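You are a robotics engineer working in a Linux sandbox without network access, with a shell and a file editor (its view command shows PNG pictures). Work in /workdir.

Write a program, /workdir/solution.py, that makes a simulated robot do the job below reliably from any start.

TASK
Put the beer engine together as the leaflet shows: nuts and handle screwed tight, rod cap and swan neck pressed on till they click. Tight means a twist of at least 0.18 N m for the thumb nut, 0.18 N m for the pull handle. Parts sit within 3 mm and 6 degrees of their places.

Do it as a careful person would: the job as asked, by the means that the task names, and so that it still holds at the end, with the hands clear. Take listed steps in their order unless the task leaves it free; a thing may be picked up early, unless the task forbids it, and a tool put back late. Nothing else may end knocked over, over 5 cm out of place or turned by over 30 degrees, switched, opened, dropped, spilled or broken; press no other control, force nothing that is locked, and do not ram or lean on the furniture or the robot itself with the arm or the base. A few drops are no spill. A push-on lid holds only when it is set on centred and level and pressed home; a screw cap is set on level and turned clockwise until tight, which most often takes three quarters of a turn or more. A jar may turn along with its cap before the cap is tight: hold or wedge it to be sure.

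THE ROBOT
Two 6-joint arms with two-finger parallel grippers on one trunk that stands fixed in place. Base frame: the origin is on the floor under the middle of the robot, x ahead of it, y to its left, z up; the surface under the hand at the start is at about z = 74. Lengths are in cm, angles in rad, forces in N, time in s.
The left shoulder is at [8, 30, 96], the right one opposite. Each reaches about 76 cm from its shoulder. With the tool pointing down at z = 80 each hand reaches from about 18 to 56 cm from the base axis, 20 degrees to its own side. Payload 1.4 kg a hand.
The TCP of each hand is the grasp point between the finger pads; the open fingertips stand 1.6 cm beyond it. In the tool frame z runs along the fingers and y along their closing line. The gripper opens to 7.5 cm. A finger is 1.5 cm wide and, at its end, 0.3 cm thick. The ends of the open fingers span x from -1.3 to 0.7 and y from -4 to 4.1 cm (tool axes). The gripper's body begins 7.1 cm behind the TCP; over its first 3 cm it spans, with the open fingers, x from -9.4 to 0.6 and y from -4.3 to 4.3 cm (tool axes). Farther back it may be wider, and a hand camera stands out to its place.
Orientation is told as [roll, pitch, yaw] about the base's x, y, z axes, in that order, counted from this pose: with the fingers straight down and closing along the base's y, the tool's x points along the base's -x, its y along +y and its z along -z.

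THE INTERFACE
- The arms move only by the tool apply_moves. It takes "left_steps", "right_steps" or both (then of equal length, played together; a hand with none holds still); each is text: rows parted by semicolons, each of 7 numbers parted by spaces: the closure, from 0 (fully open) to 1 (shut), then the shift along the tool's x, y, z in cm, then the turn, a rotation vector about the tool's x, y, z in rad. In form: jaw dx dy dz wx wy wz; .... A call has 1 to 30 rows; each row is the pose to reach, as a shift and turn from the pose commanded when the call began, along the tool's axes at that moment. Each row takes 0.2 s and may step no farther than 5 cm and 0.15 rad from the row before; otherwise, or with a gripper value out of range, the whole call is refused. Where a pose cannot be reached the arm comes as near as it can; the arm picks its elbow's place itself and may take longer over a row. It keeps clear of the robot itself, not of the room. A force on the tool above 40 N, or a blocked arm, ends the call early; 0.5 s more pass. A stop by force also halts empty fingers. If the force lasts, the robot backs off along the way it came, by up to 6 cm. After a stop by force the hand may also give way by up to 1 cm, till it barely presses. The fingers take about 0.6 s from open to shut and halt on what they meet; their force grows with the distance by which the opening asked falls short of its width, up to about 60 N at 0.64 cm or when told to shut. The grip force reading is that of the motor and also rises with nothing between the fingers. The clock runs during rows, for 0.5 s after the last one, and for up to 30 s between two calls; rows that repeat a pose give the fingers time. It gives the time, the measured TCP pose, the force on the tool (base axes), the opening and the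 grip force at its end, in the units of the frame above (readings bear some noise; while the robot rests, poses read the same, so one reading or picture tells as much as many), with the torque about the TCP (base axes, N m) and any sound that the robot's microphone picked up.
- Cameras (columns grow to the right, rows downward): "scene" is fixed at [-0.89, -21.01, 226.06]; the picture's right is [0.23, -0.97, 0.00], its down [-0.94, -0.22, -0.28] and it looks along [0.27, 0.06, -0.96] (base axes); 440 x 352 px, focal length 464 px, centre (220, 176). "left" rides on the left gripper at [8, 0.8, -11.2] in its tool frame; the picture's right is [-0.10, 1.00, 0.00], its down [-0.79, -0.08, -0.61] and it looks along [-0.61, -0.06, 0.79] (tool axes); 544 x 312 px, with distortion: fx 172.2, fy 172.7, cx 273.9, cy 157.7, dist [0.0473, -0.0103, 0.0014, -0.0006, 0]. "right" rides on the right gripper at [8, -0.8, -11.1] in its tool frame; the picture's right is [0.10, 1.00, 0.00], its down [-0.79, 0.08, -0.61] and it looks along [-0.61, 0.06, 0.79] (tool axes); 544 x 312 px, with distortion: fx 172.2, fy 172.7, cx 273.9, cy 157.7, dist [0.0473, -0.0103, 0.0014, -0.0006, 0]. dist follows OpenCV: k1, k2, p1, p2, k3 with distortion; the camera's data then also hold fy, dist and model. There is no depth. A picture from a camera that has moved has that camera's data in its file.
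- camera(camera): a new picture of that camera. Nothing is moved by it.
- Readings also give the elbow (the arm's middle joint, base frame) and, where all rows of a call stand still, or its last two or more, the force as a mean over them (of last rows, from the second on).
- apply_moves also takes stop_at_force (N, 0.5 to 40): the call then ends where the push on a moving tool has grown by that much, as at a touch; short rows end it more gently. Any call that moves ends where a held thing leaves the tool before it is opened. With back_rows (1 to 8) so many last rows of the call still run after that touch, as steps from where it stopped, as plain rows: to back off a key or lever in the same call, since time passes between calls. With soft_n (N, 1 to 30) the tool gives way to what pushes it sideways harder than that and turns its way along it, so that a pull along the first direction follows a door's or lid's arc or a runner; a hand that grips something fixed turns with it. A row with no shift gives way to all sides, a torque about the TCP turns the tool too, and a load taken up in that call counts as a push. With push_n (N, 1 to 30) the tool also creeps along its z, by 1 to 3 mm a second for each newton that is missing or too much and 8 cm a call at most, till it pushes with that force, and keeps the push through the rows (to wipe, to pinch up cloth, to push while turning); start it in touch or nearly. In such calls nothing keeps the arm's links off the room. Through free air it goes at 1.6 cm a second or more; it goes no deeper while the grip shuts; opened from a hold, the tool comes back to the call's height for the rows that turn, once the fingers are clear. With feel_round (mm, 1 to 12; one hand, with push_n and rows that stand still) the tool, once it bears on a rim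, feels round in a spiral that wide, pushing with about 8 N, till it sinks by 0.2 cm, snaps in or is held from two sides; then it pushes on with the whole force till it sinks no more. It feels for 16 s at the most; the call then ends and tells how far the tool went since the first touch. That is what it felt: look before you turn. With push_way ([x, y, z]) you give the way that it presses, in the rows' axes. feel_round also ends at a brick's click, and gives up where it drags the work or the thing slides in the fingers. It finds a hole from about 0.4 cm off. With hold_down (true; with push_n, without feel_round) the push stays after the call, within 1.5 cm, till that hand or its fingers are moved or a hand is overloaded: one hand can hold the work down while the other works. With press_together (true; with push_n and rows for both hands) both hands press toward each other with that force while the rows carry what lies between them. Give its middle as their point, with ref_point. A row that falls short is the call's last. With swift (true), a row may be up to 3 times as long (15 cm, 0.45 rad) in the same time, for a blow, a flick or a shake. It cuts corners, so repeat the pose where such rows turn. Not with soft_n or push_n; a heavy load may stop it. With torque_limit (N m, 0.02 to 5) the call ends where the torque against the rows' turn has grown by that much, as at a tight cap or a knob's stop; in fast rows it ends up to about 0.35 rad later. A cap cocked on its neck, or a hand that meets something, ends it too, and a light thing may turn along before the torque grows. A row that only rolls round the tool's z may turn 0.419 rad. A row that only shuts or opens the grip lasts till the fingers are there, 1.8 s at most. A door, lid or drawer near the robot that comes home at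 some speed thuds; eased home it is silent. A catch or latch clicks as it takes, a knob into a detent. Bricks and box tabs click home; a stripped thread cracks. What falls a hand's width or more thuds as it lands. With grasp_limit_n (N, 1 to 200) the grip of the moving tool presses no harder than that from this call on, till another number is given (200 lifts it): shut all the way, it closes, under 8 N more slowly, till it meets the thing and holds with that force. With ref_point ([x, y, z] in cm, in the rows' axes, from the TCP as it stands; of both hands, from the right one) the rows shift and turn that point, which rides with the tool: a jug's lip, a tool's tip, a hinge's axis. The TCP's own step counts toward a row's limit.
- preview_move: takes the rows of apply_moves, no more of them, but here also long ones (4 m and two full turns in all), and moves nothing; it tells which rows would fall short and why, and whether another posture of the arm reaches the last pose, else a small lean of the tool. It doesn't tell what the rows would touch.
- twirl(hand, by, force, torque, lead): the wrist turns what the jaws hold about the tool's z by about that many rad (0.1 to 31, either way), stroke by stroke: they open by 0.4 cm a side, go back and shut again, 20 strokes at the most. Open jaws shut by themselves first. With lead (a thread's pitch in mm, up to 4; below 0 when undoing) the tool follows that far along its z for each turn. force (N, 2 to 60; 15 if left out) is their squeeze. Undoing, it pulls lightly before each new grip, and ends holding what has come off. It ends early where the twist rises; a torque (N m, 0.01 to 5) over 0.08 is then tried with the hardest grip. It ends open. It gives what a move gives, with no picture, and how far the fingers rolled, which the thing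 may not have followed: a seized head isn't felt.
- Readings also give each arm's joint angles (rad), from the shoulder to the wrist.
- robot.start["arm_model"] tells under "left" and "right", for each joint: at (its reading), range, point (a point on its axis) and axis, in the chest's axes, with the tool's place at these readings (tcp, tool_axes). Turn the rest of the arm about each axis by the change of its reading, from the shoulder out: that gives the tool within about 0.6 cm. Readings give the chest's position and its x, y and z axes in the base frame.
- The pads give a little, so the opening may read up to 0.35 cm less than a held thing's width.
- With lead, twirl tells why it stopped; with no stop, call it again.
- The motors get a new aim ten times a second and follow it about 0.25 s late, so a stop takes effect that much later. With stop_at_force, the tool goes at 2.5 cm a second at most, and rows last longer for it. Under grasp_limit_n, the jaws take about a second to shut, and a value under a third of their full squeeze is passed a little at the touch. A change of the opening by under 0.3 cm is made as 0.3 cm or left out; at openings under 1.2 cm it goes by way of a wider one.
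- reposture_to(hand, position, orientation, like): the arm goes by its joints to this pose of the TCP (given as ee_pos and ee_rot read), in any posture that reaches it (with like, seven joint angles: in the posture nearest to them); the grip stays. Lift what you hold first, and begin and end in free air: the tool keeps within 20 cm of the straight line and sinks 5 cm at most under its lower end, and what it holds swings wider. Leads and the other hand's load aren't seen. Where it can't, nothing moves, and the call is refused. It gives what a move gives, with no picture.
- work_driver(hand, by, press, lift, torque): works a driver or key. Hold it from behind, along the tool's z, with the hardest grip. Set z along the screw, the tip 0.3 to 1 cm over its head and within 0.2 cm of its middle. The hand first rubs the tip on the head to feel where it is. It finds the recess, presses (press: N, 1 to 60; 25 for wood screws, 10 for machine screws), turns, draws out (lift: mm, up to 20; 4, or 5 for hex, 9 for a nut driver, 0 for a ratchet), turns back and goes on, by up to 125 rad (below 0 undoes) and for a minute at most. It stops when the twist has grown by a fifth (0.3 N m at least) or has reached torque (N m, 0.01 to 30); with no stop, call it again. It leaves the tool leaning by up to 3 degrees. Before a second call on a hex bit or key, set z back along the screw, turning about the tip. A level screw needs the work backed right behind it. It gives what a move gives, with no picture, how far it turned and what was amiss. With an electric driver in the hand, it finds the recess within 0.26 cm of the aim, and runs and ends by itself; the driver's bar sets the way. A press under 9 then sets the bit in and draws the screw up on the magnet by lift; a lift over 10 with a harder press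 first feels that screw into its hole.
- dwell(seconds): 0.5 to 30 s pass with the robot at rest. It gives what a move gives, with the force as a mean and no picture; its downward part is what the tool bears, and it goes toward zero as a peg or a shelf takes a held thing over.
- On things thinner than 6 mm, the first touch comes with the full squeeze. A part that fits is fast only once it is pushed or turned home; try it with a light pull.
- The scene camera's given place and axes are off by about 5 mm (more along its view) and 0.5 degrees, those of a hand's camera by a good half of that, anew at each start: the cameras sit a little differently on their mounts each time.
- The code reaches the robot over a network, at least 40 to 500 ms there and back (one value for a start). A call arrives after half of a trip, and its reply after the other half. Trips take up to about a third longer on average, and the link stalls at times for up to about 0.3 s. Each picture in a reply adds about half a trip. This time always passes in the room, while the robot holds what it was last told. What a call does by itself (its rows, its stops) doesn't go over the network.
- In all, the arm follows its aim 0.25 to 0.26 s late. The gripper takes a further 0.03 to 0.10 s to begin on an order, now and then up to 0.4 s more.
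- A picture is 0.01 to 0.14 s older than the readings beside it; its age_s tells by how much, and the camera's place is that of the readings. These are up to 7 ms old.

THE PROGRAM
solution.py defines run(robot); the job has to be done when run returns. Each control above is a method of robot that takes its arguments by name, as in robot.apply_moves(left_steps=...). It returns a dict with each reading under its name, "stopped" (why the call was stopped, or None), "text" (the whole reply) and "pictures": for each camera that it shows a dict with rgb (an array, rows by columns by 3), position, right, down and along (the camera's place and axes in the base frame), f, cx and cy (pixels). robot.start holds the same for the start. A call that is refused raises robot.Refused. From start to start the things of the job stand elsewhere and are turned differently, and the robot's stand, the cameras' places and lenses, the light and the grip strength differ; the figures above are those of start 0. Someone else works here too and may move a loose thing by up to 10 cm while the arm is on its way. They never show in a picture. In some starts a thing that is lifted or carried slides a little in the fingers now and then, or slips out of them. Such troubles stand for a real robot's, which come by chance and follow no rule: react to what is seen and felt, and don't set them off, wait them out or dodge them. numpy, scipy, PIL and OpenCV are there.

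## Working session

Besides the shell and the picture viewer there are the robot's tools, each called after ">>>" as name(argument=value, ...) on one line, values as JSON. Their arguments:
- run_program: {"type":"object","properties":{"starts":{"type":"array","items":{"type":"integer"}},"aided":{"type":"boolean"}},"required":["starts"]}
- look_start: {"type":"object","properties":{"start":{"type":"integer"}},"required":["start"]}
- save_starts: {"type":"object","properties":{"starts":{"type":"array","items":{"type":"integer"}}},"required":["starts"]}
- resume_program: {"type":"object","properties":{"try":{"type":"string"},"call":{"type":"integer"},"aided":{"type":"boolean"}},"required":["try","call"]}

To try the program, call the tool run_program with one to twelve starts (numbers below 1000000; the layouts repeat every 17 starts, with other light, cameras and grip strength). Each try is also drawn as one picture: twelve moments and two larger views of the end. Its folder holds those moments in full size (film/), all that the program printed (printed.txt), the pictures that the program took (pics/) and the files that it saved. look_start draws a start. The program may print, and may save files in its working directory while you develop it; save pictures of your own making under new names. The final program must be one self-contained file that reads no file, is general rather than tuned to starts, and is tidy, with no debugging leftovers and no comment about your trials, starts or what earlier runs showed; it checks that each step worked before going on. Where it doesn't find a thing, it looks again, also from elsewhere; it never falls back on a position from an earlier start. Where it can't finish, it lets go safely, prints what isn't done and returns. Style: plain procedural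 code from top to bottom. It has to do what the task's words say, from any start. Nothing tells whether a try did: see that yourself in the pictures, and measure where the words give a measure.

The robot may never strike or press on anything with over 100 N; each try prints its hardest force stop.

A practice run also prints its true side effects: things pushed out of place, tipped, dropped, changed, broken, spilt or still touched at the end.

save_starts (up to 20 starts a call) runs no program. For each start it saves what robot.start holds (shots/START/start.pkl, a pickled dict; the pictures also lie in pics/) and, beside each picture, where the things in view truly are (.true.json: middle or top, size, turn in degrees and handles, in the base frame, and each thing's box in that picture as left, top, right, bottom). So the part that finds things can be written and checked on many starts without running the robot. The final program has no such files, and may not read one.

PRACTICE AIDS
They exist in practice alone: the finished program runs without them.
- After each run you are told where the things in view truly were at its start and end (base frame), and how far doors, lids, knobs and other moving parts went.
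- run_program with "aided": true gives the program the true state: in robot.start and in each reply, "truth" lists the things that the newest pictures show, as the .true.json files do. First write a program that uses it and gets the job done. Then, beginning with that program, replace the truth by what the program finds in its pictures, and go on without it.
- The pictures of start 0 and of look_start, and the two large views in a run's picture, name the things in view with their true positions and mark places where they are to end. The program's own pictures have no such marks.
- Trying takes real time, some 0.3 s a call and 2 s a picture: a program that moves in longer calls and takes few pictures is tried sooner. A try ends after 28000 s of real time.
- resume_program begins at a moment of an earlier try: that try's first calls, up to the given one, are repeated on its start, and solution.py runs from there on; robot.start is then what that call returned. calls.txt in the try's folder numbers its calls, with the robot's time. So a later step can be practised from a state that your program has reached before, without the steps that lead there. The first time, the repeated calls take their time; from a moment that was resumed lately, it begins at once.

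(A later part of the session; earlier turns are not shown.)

```bash
cd /workdir && cat src/86_finish.py src/88_steps.py src/90_main.py
```

```text
# ---------------------------------------------------------------- making parts fast

PITCH, STROKE_LOSS, LOOSE, TIGHT = 0.1, 6 * DEG, 0.12, 0.3


def release(part, step, move):
    """Eases the push on a seated part and lets go of it."""
    glide(move.arm, hold_at(move.arm, target(step, move, gap_of(step, move, part.T))))
    let_go(move.arm, move, step.wider)


def hook(part, step, move):
    """Draws the ring's low side against the boss, lowers its high side past the boss's rim and lets it fall."""
    arm, drawn = move.arm, pose(-0.28 * unit(move.place[:3, 2] * (1, 1, 0))) @ move.place
    level = pose(drawn[:3, 3] - 0.3 * EZ, upright_to(drawn[:3, 2]).T @ drawn[:3, :3])
    tools = hold_at(arm, between(drawn, level, np.linspace(0, 0.85, 6)))
    free = np.cumprod(ease(arm, shift(z=0.6) @ tools, move.width + step.wider, obstacles()) > 0)
    send(arm, np.concatenate([straight(now(arm), tools[0], 0.1), tools[:free.sum()]]))
    let_go(arm, move, step.wider)


def tamp(part):
    """Strokes the ring's high side down with the shut fingers, best laid across its wall, for as long as it sits askew."""
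    arm, seat = part.move.arm, world.engine @ part.seat
    aside, swing, tilt = (a.ravel() * DEG for a in np.meshgrid(range(-40, 41, 10), range(0, 360, 15), range(10, 70, 5)))
    for out in (2.82, 2.72, 2.9):
        part.T = seat
        off, part.T = inverse(seat) @ check_seat(part).T, seat
        if off[2, 3] < 0.3 and off[2, 2] > np.cos(6 * DEG) or length(off[:2, 3]) > 0.8:
            return
        tips = pose(np.outer(0.3 * np.maximum(np.sin(swing), 0), EY)) @ pose([[(0, out, 3.4)], [(0, out, 2.7)], [(0, out + 0.1, 1)]])
        strokes = (seat @ spin(EZ, np.arctan2(off[0, 2], -off[1, 2]) + aside) @ tips
                   @ spin(EZ, swing) @ spin(EY, -tilt) @ pose(axes=DOWN) @ shift(-0.47, 0, -1.55))
        score = np.min([ease(arm, shift(z=0.1) @ tools, 0, obstacles(part), 0.35) for tools in strokes], 0)
        if score.max() <= 0:
            break
        above, near, down = strokes[:, np.argmax(score * np.cos(aside) * (1.3 + np.sin(swing)))]
        set_jaws(arm, 0)
        travel(arm, above)
        arm.way_back = 2.5 * EZ
        find_hand(arm, CAMERA_PLAY, part)
        glide(arm, near, 0.3)
        learn_lag(arm, near, 0.7)
        send(arm, between(near, down, np.linspace(0, 1, 12)), np.outer(np.maximum(np.linspace(-2, 3, 12), 0), -EZ))
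        back_off(arm)
    part.doubts += 1


def press(part, step, move):
    """Presses the held part on, straight and ever harder, until it clicks. The wrist may give out at the hardest pushes."""
    arm, way, across = move.arm, -way_out(step), np.zeros(3)
    goal = hold_at(arm, target(step, move, gap_of(step, move, part.T) - 0.2))
    for force in range(11, 39, 3):
        if not world.clicked:
            with suppress(Trouble):
                send(arm, [goal] * 2, force * way + across)
                across += 0.5 * (arm.force - (arm.force @ way) * way)
    if not world.clicked:
        raise Trouble(f"the {part.name} does not click")
    seen_gap(part, step, move)
    release(part, step, move)


def hand_at(move, angle):
    """The tool round a threaded part, after one or many clockwise turns."""
    return turned(move.place @ shift(z=0.15) @ move.G, move.place, angle)


def turning_arc(part, move):
    """The turns between which the open hand keeps clear."""
    turns = np.arange(-10, 76, 2.5) * DEG
    free = ease(move.arm, hand_at(move, turns), move.width + 0.7, obstacles(part))
    blocked = free < min(0.45, 0.8 * free[4])
    turns = turns[~blocked & (np.cumsum(blocked) == np.cumsum(blocked)[4])]
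    return turns[0], max(turns[-1], turns[0] + 12 * DEG)


def start_thread(part, step, move):
    """Sets the held part on its thread, gives it a first turn and opens the hand round it."""
    arm = move.arm
    advance(step, move, gap_of(step, move) - 0.5, 8)
    tool = hold_at(arm, target(step, move, seen_gap(part, step, move)))
    move.place, move.held, arm.load, arm.way_back = target(step, move, 0), arm.width, None, move.back
    send(arm, turned(tool, move.place, np.arange(0, turning_arc(part, move)[1], 4 * DEG)))
    set_jaws(arm, move.width + 0.6)


def wind(part, move, way):
    """Turns a part by about this way down its thread, in light strokes; ends open."""
    sense, angle = np.sign(way), abs(way) / PITCH * 2 * np.pi
    start, end = turning_arc(part, move)[::int(sense)]
    count = int(angle / (abs(end - start) - STROKE_LOSS)) + 1
    forth = np.linspace(start, start + sense * (angle / count + STROKE_LOSS), int(abs(end - start) / 0.14) + 2)
    stroke = np.r_[forth[-2::-1], start - 0.01 * sense, forth[1:], forth[-1] + 0.01 * sense]
    wide, shut = 1 - (move.width + 0.6) / OPEN, 1 - (move.held - 0.17) / OPEN
    jaws, each = np.r_[[wide] * (len(forth) - 1), [shut] * len(forth), wide], max(30 // len(stroke), 1)
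    glide(move.arm, hand_at(move, forth[-1]))
    for done in range(0, count, each):
        repeats = min(each, count - done)
        send(move.arm, hand_at(move, np.tile(stroke, repeats)), jaws=np.tile(jaws, repeats), grasp_limit_n=200)
        learn_lag(move.arm, hand_at(move, stroke[-1]), 0.3)
    part.T = shift(z=-way) @ part.T


def thread_gap(part, move):
    """How far a part on its thread still is from its seat."""
    found = check_seat(part)
    off = inverse(move.place) @ found.T
    if found.score < 0.08 or length(off[:2, 3]) > 0.6 or off[2, 2] < np.cos(9 * DEG):
        raise Trouble(f"the {part.name} is not on its thread")
    part.T = move.place @ shift(z=off[2, 3])
    return off[2, 3]


def run_down(part, move):
    """Turns a part down its thread until it is nearly seated."""
    gap = thread_gap(part, move)
    for _ in range(int(gap / 0.15) + 3):
        way = min(gap - LOOSE, 0.2)
        if way > 0.025:
            wind(part, move, way)
            gap = (gap - way + thread_gap(part, move)) / 2
    if gap > LOOSE + 0.2:
        part.doubts += 1
        raise Trouble(f"the {part.name} does not run down its thread")


def tighten(part, move, torque):
    """Turns a part with the hardest grip until it stands up to the torque right at the start of a stroke."""
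    arm, (start, end) = move.arm, turning_arc(part, move)
    for _ in range(int(25 / (end - start)) + 3):
        glide(arm, hand_at(move, start))
        settle(arm, hand_at(move, start), 0.1, 1)
        set_jaws(arm, 0, grasp_limit_n=200)
        if arm.width < move.held - 0.5:
            raise Trouble(f"the hand missed the {part.name}")
        before = now(arm)
        tight = (send(arm, hand_at(move, start + np.arange(1, 6) * 1.2 * DEG), torque_limit=torque)["stopped"]
                 or send(arm, hand_at(move, np.arange(start + 7 * DEG, end, 2 * DEG)[:30]), torque_limit=0.8 * torque)["stopped"]
                 and abs(miss(before, now(arm))[5]) < 10 * DEG)
        set_jaws(arm, move.width + 0.6)
        if tight:
            return
    raise Trouble(f"the {part.name} does not get tight")


def leave(move):
    """Takes the open hand off a threaded part."""
    glide(move.arm, hand_at(move, 0))
    back_off(move.arm)
    resync(move.arm)


def reach_for(part, move):
    """Brings the open hand back round a threaded part, and the other hand to where it sees it."""
    arm, tool = move.arm, hand_at(move, 0)
    arm.stand = arm.base
    travel(arm, pose(move.back) @ tool, min(move.width + 0.8, OPEN))
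    post_watcher(other(arm), part, part.T[None], [*hand_at(move, np.linspace(*turning_arc(part, move), 4)), now(arm)])
    arm.way_back = move.back
    for share, play in ((0.4, None), (0, CAMERA_PLAY)):
        find_hand(arm, play, part)
        glide(arm, pose(share * move.back) @ tool, 0.7)
        learn_lag(arm, pose(share * move.back) @ tool, 0.7)


def screw(part, torque=0):
    """Runs a part down its thread, and tightens it if a torque is given; ends with the hand round it."""
    if part.move.arm.way_back is None:
        reach_for(part, part.move)
    run_down(part, part.move)
    if torque:
        tighten(part, part.move, torque)


def screw_loosely(part):
    """Runs the first nut down to just above the head, which it would lever up if it bore on it alone."""
    screw(part)
    head = named("cylinder head")
    dip, head.T = -(inverse(world.engine) @ check_seat(head).T)[2, 1], world.engine @ head.seat
    if dip > 1.5 * DEG:
        wind(part, part.move, -0.8 * dip - 0.05)
    leave(part.move)


def screw_pair(part):
    """Makes the second nut snug, then tightens the first and the second in turn."""
    first = next(thing for thing in world.things if thing.name == part.name and thing is not part)
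    for nut, torque in ((part, 0.4 * TIGHT), (first, TIGHT), (part, TIGHT)):
        screw(nut, torque)
        leave(nut.move)


def screw_tight(part):
    screw(part, TIGHT)
    leave(part.move)


# ---------------------------------------------------------------- the leaflet's steps

def new_step(name, seat, entries, home=0.25, finish=release, fasten=None, wider=0.7, on=None, mate=None, guided=-9,
             leans=np.eye(4)[None], tight=False):
    """A step puts a part on its seat, a pose in the engine frame, coming in along the seat's z.

    Entries are the distances from the seat at which it has to find a hole or a peg, and it is home when
    it is that near. Where it goes onto another part, the mate is the point of that part which it meets,
    and which guides it down to the given distance. A tight part may need a firm push all the way.
    """
    return SimpleNamespace(name=name, seat=seat, entries=entries, home=home, finish=finish, fasten=fasten, wider=wider,
                           on=on, mate=mate, guided=guided, leans=leans, tight=tight, pressed=finish is press,
                           sweep=16 if finish is start_thread else 1)


def hinged(*degrees):
    """Leans about a part's near edge."""
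    return shift(y=-2.8) @ spin(EX, np.array(degrees) * DEG) @ shift(y=2.8)


STEPS = [
    new_step("sealing ring", shift(z=2.07), [0.45], 0.3, hook, tamp, wider=0.9,
             leans=ROUND[::4] @ shift(0, -0.2, 1.45) @ spin(EX, 7 * DEG)),
    new_step("inlet poppet", shift(z=2.5), [1.02], wider=0.6),
    new_step("pump cylinder", shift(z=2.57), [0.95], wider=0.8),
    new_step("piston", shift(z=3.78), [6.3], 0.35, wider=0.8, on="pump cylinder", mate=(0, 0, 7.5), tight=True),
    new_step("cylinder head", shift(z=9.76), [6.0, 2.49], wider=0.8),
    new_step("thumb nut", shift(0, STUD, 11.31), [1.3], 0.95, start_thread, screw_loosely),
    new_step("thumb nut", shift(0, -STUD, 11.31), [1.3], 0.95, start_thread, screw_pair),
    new_step("gland bush", shift(z=10.32), [5.48, 3.18, 0.98], on="piston", mate=(0, 0, 11), guided=1.8, tight=True),
    new_step("rocker arm", shift(POST, 0, 13.56), [2.35], 0.3),
    new_step("rod cap", shift(z=14.62), [1.2], 0.8, press, on="piston", mate=(0, 0, 11.9)),
    new_step("pivot pin", shift(POST, 2.39, 14.74) @ SIDEWAYS, [4.45], tight=True),
    new_step("drip catcher", shift(TRAY, 0, 2.07), [0.62], leans=hinged(0, 5, 10, 15, 20)),
    new_step("swan neck", shift(OUTLET, 0, 10.76), [1.57], 0.3, press, wider=0.8, on="cylinder head", mate=(OUTLET, 0, 2.5)),
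    new_step("pump clip", shift(POST, 0, 15.91), [2.78, 1.14], 0.35, on="rocker arm", mate=(0, 0, 3.5),
             leans=np.concatenate([hinged(0, 3) @ spin(EZ, yaw * DEG) for yaw in (-3, 0, 3)])),
    new_step("pull handle", shift(POST, 0, 17.12), [1.57], 1.0, start_thread, screw_tight, on="rocker arm", mate=(0, 0, 5)),
]


# ---------------------------------------------------------------- the job

def fetch(part, step):
    """Takes a part in a grip that can bring it to its seat, putting it down and gripping it anew where needed."""
    for _ in range(4):
        calibrate()
        move = plan_move(part, step)
        part.failures.append(move)
        take(part, move)
        part.failures.pop()
        if move.final:
            return
        put_down(part, move)
    raise Trouble(f"no grip brings the {part.name} to its place")


def is_home(step, found):
    """Whether a fit shows a part on its seat. The ring may lean round the boss, as the cylinder pushes it down."""
    off = inverse(world.engine @ step.seat) @ found.T
    leaning = step.fasten is tamp and length(off[:2, 3]) < 0.25 and off[2, 3] < 1.15
    askew = length(untwist(off @ KINDS[step.name].spins)[:, 3:]).min()
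    return found.score > 0.1 and (leaning or length(off[:2, 3]) < 0.5 and abs(off[2, 3]) < 0.38 and askew < 9 * DEG)


def find_at_seat(part, step):
    """The best fit, in pictures from near by, of a part that is on its seat or stuck on its way there."""
    part.T = world.engine @ step.seat
    views = close_views(part)
    for view in views:
        locate(view, CAMERA_PLAY, part)
    read_colours(views, part)
    places = pose(np.outer(np.arange(0, step.entries[0] + 0.8, 0.6), way_out(step))) @ part.T
    straight_on, askew = (examine(views, part, places, (0.12, 0.12, 0.2, lean, lean, 0.04))[0] for lean in (0.02, 0.12))
    return askew if askew.score > straight_on.score + 0.06 else straight_on


def find_again(part, step):
    """Looks for a part that no hand holds: at its seat if it was last near there, and then all over the table."""
    calibrate()
    last, seat, part.placed = part.T, world.engine @ step.seat, False
    found = find_at_seat(part, step) if length((last - seat)[:3, 3]) < step.entries[0] + 3 else SimpleNamespace(merit=0)
    if found.merit < 0.25:
        views = survey(table_views)
        learn_from(views)
        read_colours(views, part)
        look_closer(part, rank(views, part, [*guesses(views, part)] + [last] * (not found.merit)))
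        if part.sure and part.merit > 1.3 * found.merit:
            if length((part.T - last)[:3, 3]) > 1.5:
                part.failures, part.lift, part.doubts = [], 2.5 * EZ, 0
            return
    if found.merit < 0.1:
        part.T = last
        raise Trouble(f"the {part.name} is not in sight")
    off = inverse(seat) @ found.T
    caught = length(off[:2, 3]) < 0.6 and off[2, 3] < 1.2 and (off[2, 2] > np.cos(9 * DEG) or step.fasten is tamp)
    part.placed = caught and part.doubts < 2 if step.fasten else is_home(step, found) and world.clicked >= step.pressed
    part.T, part.sure, part.lift, part.lean = found.T, True, (step.entries[0] + 1.5 - off[2, 3]) * way_out(step), 0.04


def recover(part, step):
    """After a mishap, draws the hands back. A part that sits well in the hand gets a second try; any other is looked for."""
    for arm in world.arms:
        if arm.load and world.clicked:
            let_go(arm, part.move, step.wider)
        free_hand(arm)
    if any(arm.load for arm in world.arms):
        part.failures.append(part.move)
        if sum(move is part.move for move in part.failures) > part.sure:
            lay_aside(part, part.move)
            look_closer(part, [SimpleNamespace(T=part.T, merit=1)])
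    else:
        for arm in world.arms:
            park(arm)
        find_again(part, step)


def carry_out(step, part):
    """Does one step of the leaflet and checks it, with several attempts."""
    part.seat, step.support, world.clicked = step.seat, named(step.on), False
    for attempt in range(9):
        try:
            if attempt or not part.sure:
                recover(part, step)
            if not part.placed:
                if not any(arm.load for arm in world.arms):
                    fetch(part, step)
                bring(part, step, part.move)
                insert(part, step, part.move)
                step.finish(part, step, part.move)
                part.placed, part.T = True, part.T if step.fasten else world.engine @ step.seat
            if step.fasten:
                step.fasten(part)
            if not is_home(step, check_seat(part)):
                raise Trouble(f"the {part.name} is not on its seat")
            part.T = world.engine @ step.seat
            return
        except MISHAPS as trouble:
            print(f"{step.name}: {trouble}")
    raise Trouble(f"the {step.name} could not be fitted")


def clear_hands():
    """Puts down whatever is still held and takes both arms away."""
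    for action in (free_hand, lambda arm: arm.load and lay_aside(arm.load, arm.load.move), park):
        for arm in world.arms:
            try:
                action(arm)
            except MISHAPS as trouble:
                print(f"clearing the hands: {trouble}")


def begin(robot):
    """Sets up the arms' records and surveys the table, again from elsewhere if something is not found."""
    world.robot, world.chance = robot, np.random.default_rng(0)
    world.arms = [new_arm(side, robot.start) for side in ("left", "right")]
    for _ in range(3):
        try:
            return get_bearings()
        except MISHAPS as trouble:
            print(f"survey: {trouble}")
    raise Trouble("the things were not found")


def run(robot):
    steps = list(STEPS)
    try:
        begin(robot)
        while steps:
            carry_out(steps[0], next(thing for thing in world.things if thing.name == steps[0].name and not thing.placed))
            steps.pop(0)
        print("The beer engine is put together.")
    except Trouble as trouble:
        print(f"Stopped, as {trouble}. Not fitted: {', '.join(step.name for step in steps)}.")
    clear_hands()
```

```bash
cd /workdir && cat src/80_handle.py
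```

```text
# ---------------------------------------------------------------- taking and carrying parts

CAMERA_PLAY = np.array([0.12, 0.12, 0.12, 0.004, 0.004, 0.004])
SLID_PLAY = np.array([0.45, 0.08, 0.45, 0.03, 0.15, 0.03])
SEATED_PLAY = np.array([0.08, 0.08, 0.08, 0.006, 0.006, 0.015])


def centre_of(part):
    return pose(carry(part.T, [part.kind.middle])[0])


def sight(view, part, play, least):
    """Finds a resting part near where it is thought to be. A small miss is mostly the arm's own."""
    found = fit([(view, cover(view, part))], part.shape, part.T, centre_of(part), play, 5, True)
    if found.count > 20 and found.score < least * 0.6 ** part.doubts:
        part.doubts += 1
        raise Trouble(f"the {part.name} is not where it was")
    back = pose((carry(part.T, [part.kind.middle]) - carry(found.T, [part.kind.middle]))[0] * (0.7, 0.7, 1))
    part.T, view.T, view.arm.stand = back @ found.T, back @ view.T, back @ view.arm.stand
    return found


def take(part, move):
    """Looks at a part, grips it as planned and lifts it."""
    arm, wide = move.arm, min(move.width + 1.4, OPEN)
    arm.stand, relative = arm.base, inverse(part.T) @ move.take
    before = pose(move.approach) @ move.take
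    above = pose([(*(back * move.approach[:2]), up) for up in (7, 5, 3, 0) for back in (0, 0.6, 1.2)]) @ before
    travel(arm, above[np.argmax(ease(arm, above, wide, obstacles(), 1.5) > 0.5)], wide)
    found = sight(look(arm), part, (0.7, 0.7, 0.3, part.lean, part.lean, 0.1), 0.18)
    travel(arm, pose(move.approach) @ part.T @ relative)
    found = sight(look(arm), part, np.hstack([found.play, 0.06 * np.eye(6, 3)]), 0.15)
    arm.way_back = move.approach
    close = pose(0.2 * move.approach) @ part.T @ relative
    glide(arm, close, 0.9)
    learn_lag(arm, close, 0.7)
    sight(look(arm), part, np.hstack([found.play, 0.04 * np.eye(6, 3)]), 0.05)
    goal = part.T @ relative
    glide(arm, goal, 0.3)
    settle(arm, goal, 0.15, 1)
    set_jaws(arm, 0, grasp_limit_n=part.kind.squeeze)
    if not -0.45 < arm.width - move.width < 0.25:
        raise Trouble(f"the hand shut to {arm.width} cm on the {part.name}")
    arm.load, part.in_hand, part.move, move.held = part, inverse(move.G), move, arm.width
    arm.way_back = part.lift
    glide(arm, pose(part.lift) @ goal, 1.2)
    arm.way_back, part.lift, part.lean, part.doubts = None, 2.5 * EZ, 0.008, 0


def holds(arm):
    return arm.load is not None and arm.width > arm.load.move.held - min(0.5, 0.5 * arm.load.move.held)


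def grip_play(part):
    """How a held part may sit off its place in the hand; a small one is hardly turned by its weight."""
    lever = length(carry(part.in_hand, part.shape.edges[:, :3])[:, ::2]).max()
    roll = np.r_[0, 0, 0, 0.05 * (part.move.width in part.kind.rolls) * part.in_hand[:3, 2]]
    return np.linalg.cholesky(np.diag([0.15, 0.04, 0.15, 0.012, 0.005 * (lever + 1), 0.012]) ** 2 + np.outer(roll, roll))


def find_in_hand(part, views, give, expected):
    """Fits the held part to views. It is taken to have slid only where that suits them clearly better."""
    sights, tool = [(view, cover(view, part)) for view in views], views[0].tool
    found = fit(sights, part.shape, tool @ part.in_hand, tool, give * grip_play(part), 4, True)
    for margin in (0.13, 0.04, 0.04) * int(found.score < expected):
        slid = fit(sights, part.shape, found.T, tool, np.hstack([np.diag(SLID_PLAY), grip_play(part)]), 8, True)
        if slid.score < found.score + margin / len(views):
            break
        found = slid
    part.T, part.in_hand, part.score = found.T, inverse(tool) @ found.T, found.score
    return found


def held_grips(part):
    """The grip on a held part as it was measured and on the way to the planned one, and how much each counts."""
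    return between(inverse(part.in_hand), part.move.G, np.linspace(0, 1, 4)), np.full(4, part.move.width), 0.2 ** np.arange(4)


def check_grip(arm):
    if not holds(arm):
        raise Trouble(f"the {arm.load.name} slipped out of the hand")


def check_load(arm):
    """Finds how the part truly sits in the hand."""
    check_grip(arm)
    find_in_hand(arm.load, [look(arm)], 1, 0.25)


def locate(view, play, *without):
    """Corrects where a view was taken from by the engine in it; without play, as a new sighting."""
    camera = sight_engine(view) if play is None else None
    hiding, body = landmark(view, *without)
    for doubt in [2.5 * CAMERA_PLAY] if play is None else [play, 2.5 * play]:
        if camera is None:
            found = fit([(view, hiding)], body, world.engine, pose(view.tool[:3, 3]), doubt, 4)
            camera = world.engine @ inverse(found.T) @ view.T if found.score > 0.27 and found.count > 50 else None
    if camera is not None:
        view.T, view.tool = camera, camera @ inverse(view.arm.mount)
        view.hands[0] = view.hands[0][0], view.tool


def find_hand(arm, play, *without):
    """Corrects where a hand is by the engine in a new picture of its camera."""
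    view = look(arm)
    locate(view, play, *without)
    arm.stand = view.tool @ inverse(now(arm)) @ arm.stand


def measure(arm, support=None, afresh=False, bearing=False):
    """Finds both hands, the held part and what it is to sit on, all against the engine, in two new pictures.

    A hand that bears on something bends away from its readings, so its calibration stays as it is.
    """
    check_grip(arm)
    part, views = arm.load, [look(arm), look(other(arm))]
    locate(views[0], None if afresh else CAMERA_PLAY * (1, 1, 2.5 if bearing else 1, 1, 1, 1))
    if afresh:
        locate(views[1], None)
    views[1].hands[1] = views[0].hands[0]
    find_in_hand(part, views, 1.4 if afresh or bearing else 0.7, 1 if afresh else 0.8 * part.score)
    frame = pose(part.T[:3, 3])

    def play(slot, T, doubt):
        out = np.zeros((6, 28))
        out[:, 6 * slot:6 * slot + 6] = untwist(inverse(frame) @ moved(frame, T, 1e-3 * doubt.T)).T / 1e-3
        return out

    cameras = [play(slot, view.tool, 0.5 * np.diag(CAMERA_PLAY)) for slot, view in enumerate(views)]
    bodies = [(part, cameras[0] + play(2, views[0].tool, 0.6 * grip_play(part)))]
    if support:
        bodies.append((support, play(3, centre_of(support), np.diag(SEATED_PLAY))))
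    pairs, columns = [], iter(np.eye(28)[24:])
    for view, camera in zip(views, cameras):
        pairs.append((view, *landmark(view, support), world.engine, -camera))
        pairs += [(view, cover(view, thing), thing.shape, thing.T,
                   own - camera + np.outer(ray_play(view, thing.shape, thing.T, frame), next(columns)))
                  for thing, own in bodies]
    found = refine(pairs, frame, np.zeros(28), (2.5, 1.6, 1.4))
    for view, camera in zip(views, cameras):
        view.tool = moved(view.tool, frame, camera @ found.x)
        view.T = view.tool @ view.arm.mount
        if not bearing:
            view.arm.stand = view.tool @ inverse(now(view.arm)) @ view.arm.stand
    for thing, own in bodies:
        thing.T = moved(thing.T, frame, own @ found.x)
    part.in_hand, side = inverse(views[0].tool) @ part.T, len(bodies) + 2
    part.sure = found.scores[side] > 0.13 or found.counts[side] < 25
    found.views = views
    return found


def put_down(part, move):
    """Sets the held part on the table and lets go."""
    arm = move.arm
    check_load(arm)
    goal = move.place @ inverse(part.in_hand)
    travel(arm, shift(z=2) @ goal)
    glide(arm, shift(z=0.5) @ goal)
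    settle(arm, shift(z=0.5) @ goal, 0.12, 1)
    glide(arm, shift(z=-0.1) @ goal, 0.3)
    let_go(arm, move, 1.2)
    part.T = move.place


def lay_aside(part, move):
    """Puts the held part on the table, wherever the present grip allows: as it rests by itself, or as nearly so as can be."""
    G, widths, worth = held_grips(part)
    for scatter in (0, 0.2, 0.4, 0.6, 1, 2):
        ups = np.repeat(part.kind.rests[:, 2, :3], 3 if scatter else 1, 0)
        places, steady = table_places(part, resting(part.shape, ups + world.chance.normal(0, scatter, ups.shape)))
        score, tools, backs = stands(move.arm, part, places, G, widths, 2.5 * EZ, 1.2, 3)
        if score.max() > 0:
            best = np.unravel_index(np.argmax(score * steady * worth * world.chance.uniform(0.8, 1, score.shape)), score.shape)
            move.place, move.back = tools[best] @ inverse(G[best[1]]), backs[best]
            return put_down(part, move)
    raise Trouble(f"the {part.name} cannot be put down")


def let_go(arm, move, wider):
    arm.load, arm.way_back = None, move.back
    set_jaws(arm, min(move.width + wider, OPEN))
    back_off(arm)


def back_off(arm):
    """Draws the hand away from what its fingers are round."""
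    way, arm.way_back = arm.way_back, None
    if way is not None:
        glide(arm, pose(way) @ now(arm), 1.0)


def free_hand(arm):
    """Draws a hand back from its work, and opens it first unless it holds its part."""
    if not holds(arm):
        arm.load = None
        if arm.way_back is not None:
            set_jaws(arm, min(arm.width + 0.8, OPEN))
    back_off(arm)
    resync(arm)
```

```bash
cd /workdir && grep -n "^def " src/70_plan.py && sed -n '/^def stands/,/^def table_places/p' src/70_plan.py
```

```text
9:def scenery(*without):
15:def keep_out(arm, T=None):
22:def obstacles(*without, arm=None):
27:def part_balls(body):
35:def clearance(arm, q, width, body, load=None, most=2.5):
46:def ease(arm, T, width, body, wanted=0.6):
57:def pace(A, B):
63:def way_points(arm, start, goal, extra):
79:def route(arm, goal, width, efforts=3):
89:def setting_out(T, start, goal):
94:def clear_way(arm, q, width, least, caution):
134:def paced(poses, gap, loaded):
142:def follow(arm, rows, width=None):
151:def travel(arm, goal, width=None):
161:def park(arm):
172:def narrow(score, check):
180:def stands(arm, part, places, G, widths, rise, wider, thin=1, step=None):
225:def seat_stands(arm, part, step, G, widths):
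235:def way_out(step):
239:def free_spots(part):
251:def table_places(part, rests):
265:def best_move(part, step, swivel):
293:def plan_move(part, step):
305:def detours(part, values):
329:def viewpoints(arm, focus, ranges, heights, body, rolls=(0,)):
344:def cover(view, *without):
352:def landmark(view, *without):
358:def in_picture(arm, tools, points):
364:def post_watcher(arm, part, places, worker_poses):
def stands(arm, part, places, G, widths, rise, wider, thin=1, step=None):
    """For each place of the part and each grip, how well the hand can hold it there and bring it there.

    Rise is the shift by which the part leaves its place, and the jaws open by wider to let go. For a step, the hand
    should see the seat, leave room for the other to watch, be free to turn a threaded part, and press with a short lever
    on its weak wrist. Gives the scores, the tool poses and the shifts by which the open hand backs off, each for the part's
    best spin.
    """
    spins = part.kind.spins[::thin] if len(part.kind.spins) > 2 else part.kind.spins
    grid = (len(places), len(G), len(spins))
    tools = (places[:, None, None] @ spins @ G[:, None]).reshape(-1, 4, 4)
    place, grip, _ = np.unravel_index(np.arange(len(tools)), grid)
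    shut, wide, around = widths[grip], np.minimum(widths[grip] + wider, OPEN), obstacles(part)
    corners = [(0, 0, 1.4), (-9, 4, -7), (-9, -4, -7), arm.mount[:3, 3], (0, 0, -16)]
    score = 1.0 * (carry(tools, corners)[..., 2].min(1) > TABLE)
    narrow(score, lambda i: ease(arm, tools[i], wide[i], around))
    score = np.minimum.accumulate([np.roll(score.reshape(grid), k, 2) for k in range(step.sweep if step else 1)]).mean(0).ravel()
    for share in np.linspace(1, 0, int(length(rise) / 1.5) + 1, endpoint=False):
        narrow(score, lambda i: ease(arm, pose(share * rise) @ tools[i], shut[i], around))

    def backing(i, way):
        backed = pose(way[i]) @ tools[i]
        local = carry(inverse(places[place[i]]) @ backed, jaw_balls(arm, wide[i]))
        return ease(arm, backed, wide[i], around) * (gaps(part.shape, local, arm.balls[:, 3], 0.2) > 0.12)

    backs = np.stack([-3.5 * tools[:, :3, 2], 3.5 * unit(EZ - 0.4 * tools[:, :3, 2])])
    ways = np.stack([score, 0.95 * score])
    for scores, back in zip(ways, backs):
        for share in (1, 0.25, 0.6):
            narrow(scores, lambda i: backing(i, share * back))
    roomy = 1.05 * ways.max(0)
    narrow(roomy, lambda i: roomy[i] * (0.95 + 0.05 * np.clip(slack(arm, angles(arm, tools[i])), 0, 1)))
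    loose = [(thing.shape, thing.T) for thing in world.things if thing.kind and not thing.placed and thing is not part]
    if loose:
        narrow(roomy, lambda i: roomy[i] * (0.6 + 0.2 * clearance(arm, angles(arm, tools[i]), wide[i], gather(loose), most=2)))
    if step:
        _, down, depth = (inverse(tools @ arm.mount) @ places[0])[:, :3, 3].T
        roomy /= np.maximum(np.arctan2(-down, depth) / 0.7, 1) ** 2
        roomy *= 1 - 0.8 * np.maximum(SIDE[arm.side] * tools[:, 1, 2], 0) ** 2
    if step and step.pressed:
        narrow(roomy, lambda i: roomy[i] * (0.01 / np.abs(wind_up(arm, angles(arm, tools[i]), EZ)).max(1)) ** 2)
    best = roomy.reshape(grid).argmax(2) + grid[2] * np.arange(grid[0] * grid[1]).reshape(grid[:2])
    return roomy[best], tools[best], backs[ways.argmax(0)[best], best]


def seat_stands(arm, part, step, G, widths):
    """Like stands, for each way in which the part may lean as it comes to its seat."""
    seats = world.engine @ step.seat @ step.leans
    score, tools, backs = (np.concatenate(column) for column in zip(*(
        stands(arm, part, seat[None], G, widths, (step.entries[0] + 1.5) * way_out(step), step.wider, 1, step)
        for seat in seats)))
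    askew = length(untwist((step.leans[:, None] @ part.kind.spins).reshape(-1, 4, 4))[:, 3:]).reshape(len(seats), -1)
    return score * (1 - askew.min(1, keepdims=True) / (25 * DEG)), tools, backs


def way_out(step):
    return (world.engine @ step.seat)[:3, 2]


def free_spots(part):
    """Places on the table, left, middle and right, with the most room for putting a part down."""
    body, spots = gather(scenery(part)), []
    for y in (24, 0, -24):
        grid = np.array([(x, y + dy, TABLE + 1.5) for x in range(31, 50, 2) for dy in range(-12, 13, 2)])
        room = gaps(body, grid[:, None], 0, 12) - length(part.kind.span[:2]) / 2
        best = np.argmax(np.minimum(room, 5) - 0.08 * length(grid[:, :2] - (39, y)))
        if room[best] > 1:
            spots.append((*grid[best, :2], TABLE))
    return spots


def table_places(part, rests):
```

```bash
cd /workdir && cat dev/hooks.py | head -120; cat dev/m_run.py; cat dev/lg.py; cat dev/ed.py
```

```text
# ================================================================ DEV LAYER
import os, pickle, time, traceback, copy, glob
np.set_printoptions(precision=2, suppress=True, linewidth=200)
DEV = SimpleNamespace(n=0, t=0, log=None, truth={}, t0=time.time(), snaps=0, quiet=False)
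BOSS=[(57.4,-13),(52.5,16),(51.6,17.2),(63,8),(58.5,3),(62,-3),(57.5,8),(56.5,-2),(60,7),(62.5,-2),(57.5,3),(57,-13),(56,1),(57,7),(62.5,9),(62.5,-12),(62.5,-13)]

def note(*a):
    if DEV.log is None: DEV.log = open('log.txt', 'a')
    print(f'[{DEV.n} {DEV.t:.0f}s {time.time()-DEV.t0:.0f}r]', *a, file=DEV.log, flush=True)

def six(T):
    v = untwist(T); return f'{v[:3]} {np.degrees(v[3:]).round(1)}'

def eng(T):
    L = inverse(world.engine) @ T
    return f'{L[:3,3]} z{np.degrees(L[:2,2]).round(1)} yaw{np.degrees(heading(L)):.1f}'

def keep_truth(r):
    tr = r.get('truth') if isinstance(r, dict) else None
    if tr:
        tr = tr['things'] if isinstance(tr, dict) else tr
        DEV.last = tr
        for name in {t['name'] for t in tr}:
            new = [t for t in tr if t['name'] == name]
            old = DEV.truth.get(name, [])
            if name == 'thumb nut' and len(new) == 1 and old:
                old = sorted(old, key=lambda t: -length(np.array(t['centre']) - new[0]['centre']))
                if len(old) == 2 or length(np.array(old[0]['centre']) - new[0]['centre']) > 1: new = new + old[:1]
            DEV.truth[name] = new

def truth_of(part):
    c = centre_of(part)[:3, 3]
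    ts = [t for t in getattr(DEV, 'last', []) if t['name'] == part.name]
    if not ts: return ''
    t = min(ts, key=lambda t: length(t['centre'] - c))
    return f"est-true {c - t['centre']} true tilt {t['tilt']} yaw {t['yaw']} (est {np.degrees(heading(part.T)):.0f}) z {t['foot_top_z']}"

_call = call
def call(name, **a):
    r = _call(name, **a)
    DEV.n += 1; DEV.t = r.get('t', DEV.t); keep_truth(r)
    if name != 'camera':
        side = 'left' if 'left_steps' in a or a.get('hand') == 'left' else 'right'; arm = world.arms[side == 'right']
        opts = {k: v for k, v in a.items() if not k.endswith('_steps')}
        rows = a.get(side + '_steps', '').count(';') + 1
        extra = [l for l in r['text'].split('\n') if l.strip() and not l.startswith(('t:', 'left_', 'right_', 'chest')) and 'joints allow' not in l]
        if not DEV.quiet or r['stopped']:
            note('  .', side[0], rows, opts or '', 'at', (inverse(world.engine) @ now(arm))[:3, 3] if hasattr(world, 'engine') else '', 'F', arm.force.round().astype(int), 'w', arm.width, r['stopped'] or '', ' '.join(extra)[:260])
    return r

_prepare = prepare
def prepare(picture):
    v = _prepare(picture); v.picture = picture; return v

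def crop(view, focus, half, drawn=(), n=360):
    eye = view.T[:3, 3]; d = unit(focus - eye); r = unit(np.cross(d, EZ)); dn = np.cross(d, r); D = length(focus - eye)
    g = np.linspace(-half, half, n); P = focus + g[None, :, None] * r + g[:, None, None] * dn
    uv = project(view, P).astype('f4')
    im = cv2.remap(view.picture['rgb'][:, :, ::-1], uv[..., 0], uv[..., 1], cv2.INTER_LANCZOS4)
    im = np.ascontiguousarray((255 * (im / 255.) ** .7).astype('u1'))
    for k, (body, T, cov) in enumerate(drawn):
        _, pts, _, _ = seen_edges(view, body, T, cov)
        for p in pts:
            w = (p - eye) * D / ((p - eye) @ d); u, v = (np.array([w @ r, w @ dn]) / half + 1) / 2 * (n - 1)
            if 0 <= u < n - 1 and 0 <= v < n - 1: im[int(v):int(v)+2, int(u):int(u)+2] = [(0, 255, 0), (0, 255, 255), (255, 0, 255), (255, 255, 0)][k % 4]
    return im

def snap(tag, views, focus, half, things=()):
    os.makedirs('snaps', exist_ok=True)
    ims = [crop(v, focus, half, [(BASE, world.engine, cover(v, BASE)) if t is BASE else (t.shape, t.T, cover(v, t)) for t in things if t is not None]) for v in views]
    im = np.ascontiguousarray(np.hstack(ims)); cv2.putText(im, f'{DEV.n} {tag}', (3, 13), 0, .45, (0, 255, 0), 1)
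    DEV.snaps += 1
    cv2.imwrite(f'snaps/{DEV.n:04d}_{DEV.snaps%10}_{tag.replace(" ", "_")}.jpg', im, [1, 92])

def freeze(obj):
    class P(pickle.Pickler):
        def persistent_id(self, o):
            return ids.get(id(o))
    ids = {id(world.robot): ('robot',), id(BASE): ('BASE',), id(PEG_BOARD): ('PEG_BOARD',), id(PARTS_BLOCK): ('PARTS_BLOCK',)}
    for name, k in KINDS.items(): ids[id(k)] = ('kind', name); ids[id(k.shape)] = ('shape', name)
    def gather_views(o):
        if isinstance(o, (list, tuple)): [gather_views(x) for x in o]
        elif isinstance(o, dict): [gather_views(x) for x in o.values()]
        elif hasattr(o, 'slant'):
            for f in ('gx', 'gy', 'slant'): ids[id(getattr(o, f))] = ('none',)
    gather_views(obj); gather_views(list(vars(world).values()))
    import io; b = io.BytesIO(); P(b).dump(obj); return b.getvalue()

def thaw(path, robot=None):
    class U(pickle.Unpickler):
        def persistent_load(self, k):
            return {'robot': lambda: robot, 'none': lambda: None, 'kind': lambda: KINDS[k[1]], 'shape': lambda: KINDS[k[1]].shape}.get(k[0], lambda: globals()[k[0]])()
    d = U(open(path, 'rb')).load()
    vars(world).clear(); vars(world).update(d['world']); DEV.n = d['n']; DEV.truth = d.get('truth', {}); DEV.last = d.get('last', [])
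    def mend(o):
        if isinstance(o, (list, tuple)): [mend(x) for x in o]
        elif isinstance(o, dict): [mend(x) for x in o.values()]
        elif hasattr(o, 'slant') and o.slant is None:
            v = _prepare(o.picture)
            for f in ('rgb', 'gx', 'gy', 'slant'): setattr(o, f, getattr(v, f))
    vars(world).setdefault('chance', np.random.default_rng(0)); vars(world).setdefault('clicked', False); vars(world).setdefault('table', table_top((17, -76), (100, 76)))
    for t in world.things:
        if getattr(t, 'kind', None): t.shape = t.kind.shape
    for a in world.arms:
        for k, v in dict(synced=9, bent=0, bearing=0, way_back=None).items(): vars(a).setdefault(k, v)
        a.balls = hand_balls(a.mount)
    for t in world.things:
        for k, v in dict(failures=[], doubts=0, sure=True, score=.3, lift=(getattr(t, 'sunk', 0) + 2.5) * EZ, lean=.025 if getattr(t, 'sunk', 0) else .008).items(): vars(t).setdefault(k, v)
        if hasattr(t, 'move'): vars(t.move).setdefault('aside', np.zeros(3)); vars(t.move).setdefault('in_hand', t.in_hand)
    mend(d); return d

def keep(tag, **extra):
    os.makedirs('ck', exist_ok=True)
    open(f'ck/{DEV.n:04d}_{tag.replace(" ", "_")}.pkl', 'wb').write(freeze(dict(world=vars(world), n=DEV.n, truth=DEV.truth, last=getattr(DEV, 'last', []), **extra)))

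def true_T(t):
    n=t['name']; c=np.array(t['centre'],float); R=spin(EZ,t['yaw']*DEG)
    if n not in KINDS: return pose((c[0],c[1],74))@R
# dev main: RESUME=None or checkpoint glob
import builtins, resource, sys
def print(*a, **k):
    if 'file' in k: return builtins.print(*a, **k)
    if sys.exc_info()[0] not in (None, Trouble): note(traceback.format_exc())
    note('PRINT', *a); builtins.print(DEV.n, *[str(x)[:70] for x in a])
def rss(): return resource.getrusage(0).ru_maxrss // 1000, round(time.process_time())
def found_line(th):
    ts = DEV.truth.get(th.name) or [t for k, v in DEV.truth.items() if th.name in k for t in v]
    c = centre_of(th)[:3, 3] if th.kind else th.T[:3, 3]; e = ''
    if ts and th.name != 'leaflet':
        t = min(ts, key=lambda t: length((t['centre'] - c)[:2])); e = f"err {(c - t['centre']).round(1)} true tilt {t['tilt']} yaw {t['yaw']}"
    return f"{th.name} {c.round(1)} tilt {np.degrees(np.arccos(np.clip(th.T[2,2],-1,1))):.0f} yaw {np.degrees(heading(th.T)):.0f} merit {getattr(th,'merit',0):.2f} sure {th.sure} {e}"
_find_things = find_things
def find_things(views):
    keep('survey', views=views); _find_things(views)
    for th in world.things: note('FOUND', found_line(th))
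def _rank(r, views, part, poses):
    note('rank', len(views), found_line(part), np.array([f.merit for f in r]))
    if len(views) < 5:
        for v in views:
            f = fit([(v, cover(v, part))], part.shape, part.T, centre_of(part), (.4, .4, .2, 0, 0, .05), 5, True); note('   own', (f.T - part.T)[:3, 3], round(f.score, 2), v.picture.get('age_s'))
        keep('v close ' + part.name, views=views, part=part); snap('close ' + part.name, views, centre_of(part)[:3, 3], max(3, .7 * part.kind.span.max()), [part])
    elif len(views) < 16: keep('resurvey', views=views, part=part)
wrap_fn('rank', _rank)
wrap_fn('find_at_seat', lambda r, part, step: note('ATSEAT', part.name, eng(r.T), f'score {r.score:.2f} merit {r.merit:.2f}', truth_of(part)))
wrap_fn('find_again', lambda r, part, step: note('AGAIN', found_line(part), 'placed', part.placed))
wrap_fn('find_large', lambda r, views, name, body: note('LARGE', name, f'{r.score:.2f}', r.T[:3, 3], round(np.degrees(heading(r.T)))))
_recover = recover
def recover(part, step):
    keep('trouble', k=[s is step for s in STEPS].index(True), part=part); _recover(part, step)
_insert = insert
def insert(part, step, move):
    k = [s is step for s in STEPS].index(True)
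    keep(f'brought {k}', k=k, part=part); gap = _insert(part, step, move); note('SEATED', part.name, round(gap, 2), eng(part.T)); return gap
def run(robot):
    try:
        first = 0
        if robot.start['t'] > 0:
            d = thaw(glob.glob('/workdir/runs/' + RESUME.replace('@', os.getcwd().split('_')[-1]))[0], robot); first = d.get('k', 13)
            if 'part' in d:
                part, step = d['part'], STEPS[first]; part.sure = 'trouble' not in RESUME
                carry_out(step, part); first += 1
        else:
            keep_truth(robot.start); begin(robot)
            note('calibrated', len(world.sightings), 'engine', world.engine[:3, 3], np.degrees(heading(world.engine)), [(np.degrees(a.offsets), a.base[:3, 3]) for a in world.arms])
        for k in range(first, LAST + 1):
            keep(f'before {k}', k=k); note('STEP', k, STEPS[k].name, rss())
            carry_out(STEPS[k], next(t for t in world.things if t.name == STEPS[k].name and not t.placed))
        print('done')
    except Trouble as e:
        print('STOP', e)
    except Exception:
        note(traceback.format_exc()); builtins.print(traceback.format_exc().strip().split("\n")[-1][:150]); return
    clear_hands()
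#!/usr/bin/env python3
# lg.py run[:start] [from] [to] [all] : compact log
import sys,glob,re
r=sys.argv[1].split(':'); a=int(sys.argv[2]) if len(sys.argv)>2 else 0; b=int(sys.argv[3]) if len(sys.argv)>3 else 1e9; al=len(sys.argv)>4
for run in sorted(glob.glob(f'/workdir/runs/{int(r[0]):03d}_'+(f'start{r[1]}' if len(r)>1 else '*'))):
  print('==',run.split('/')[-1])
  for l in open(run+'/log.txt'):
    m=re.match(r'\[(\d+) (\d+)s \d+r\] (.*)',l)
    if not m:
        if l.strip() and not l.startswith('  '): print(l.rstrip()[:150])
        continue
    n=int(m[1]); t=re.sub(r' *(force )?stops so far.*?(?=heard|$)','',m[3])
    if not a<=n<=b or t.startswith('engine seen') and 'None' not in t or t.startswith('Traceback'): continue
    if t.startswith('  .') and not al and not re.search(r'w [\d.]+ +\S',t): continue
    t=re.sub(r' yaw -?[\d.]+ \(est -?\d+\)','',t); t=re.sub(r' x \[[^\]]*\]','',t); t=re.sub(r'\] \[[\d ]+\]',']',t)
    t=re.sub(r' +',' ',t).replace('[ ','[').replace(' ]',']').replace(' 0.',' .').replace('[0.','[.').replace('-0.','-.').replace('est-true','e-t').replace('true tilt','tt').replace('scores','sc')
    t=re.sub(r'^measure [a-z ]+','m ',t); t=re.sub(r'^(sight|load) [a-z ]+score',r'\1',t)
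    t=re.sub(r'\(the readings.*|; the commanded pose.*?one|stopped in row.*?hand\):|\| sup.*','',t) if not al else t
    if not al and (t.startswith('sight') or t.startswith(' own') or t.startswith('rank')): continue
    print(n,t[:150])
def sub(path, old, new, count=1):
    path=path if path.startswith('/') else '/workdir/'+path
    s=open(path).read(); assert old in s, (path, old); open(path,'w').write(s.replace(old,new,count))
def put(path, name, new):
    """replace top-level def name by new text"""
    import re
    path=path if path.startswith('/') else '/workdir/'+path
    s=open(path).read(); m=re.search(r'^def '+name+r'\(.*?(?=^\S|\Z)',s[:],re.S|re.M) 
    a=m.start(); m2=re.search(r'^[^\s)]',s[a+4:].split('\n',1)[1],re.M); head=a+4+len(s[a+4:].split('\n',1)[0])+1
    b=head+m2.start() if m2 else len(s)
    open(path,'w').write(s[:a]+(new.strip('\n')+('\n\n\n' if m2 else '\n') if new.strip() else '')+s[b:])
```

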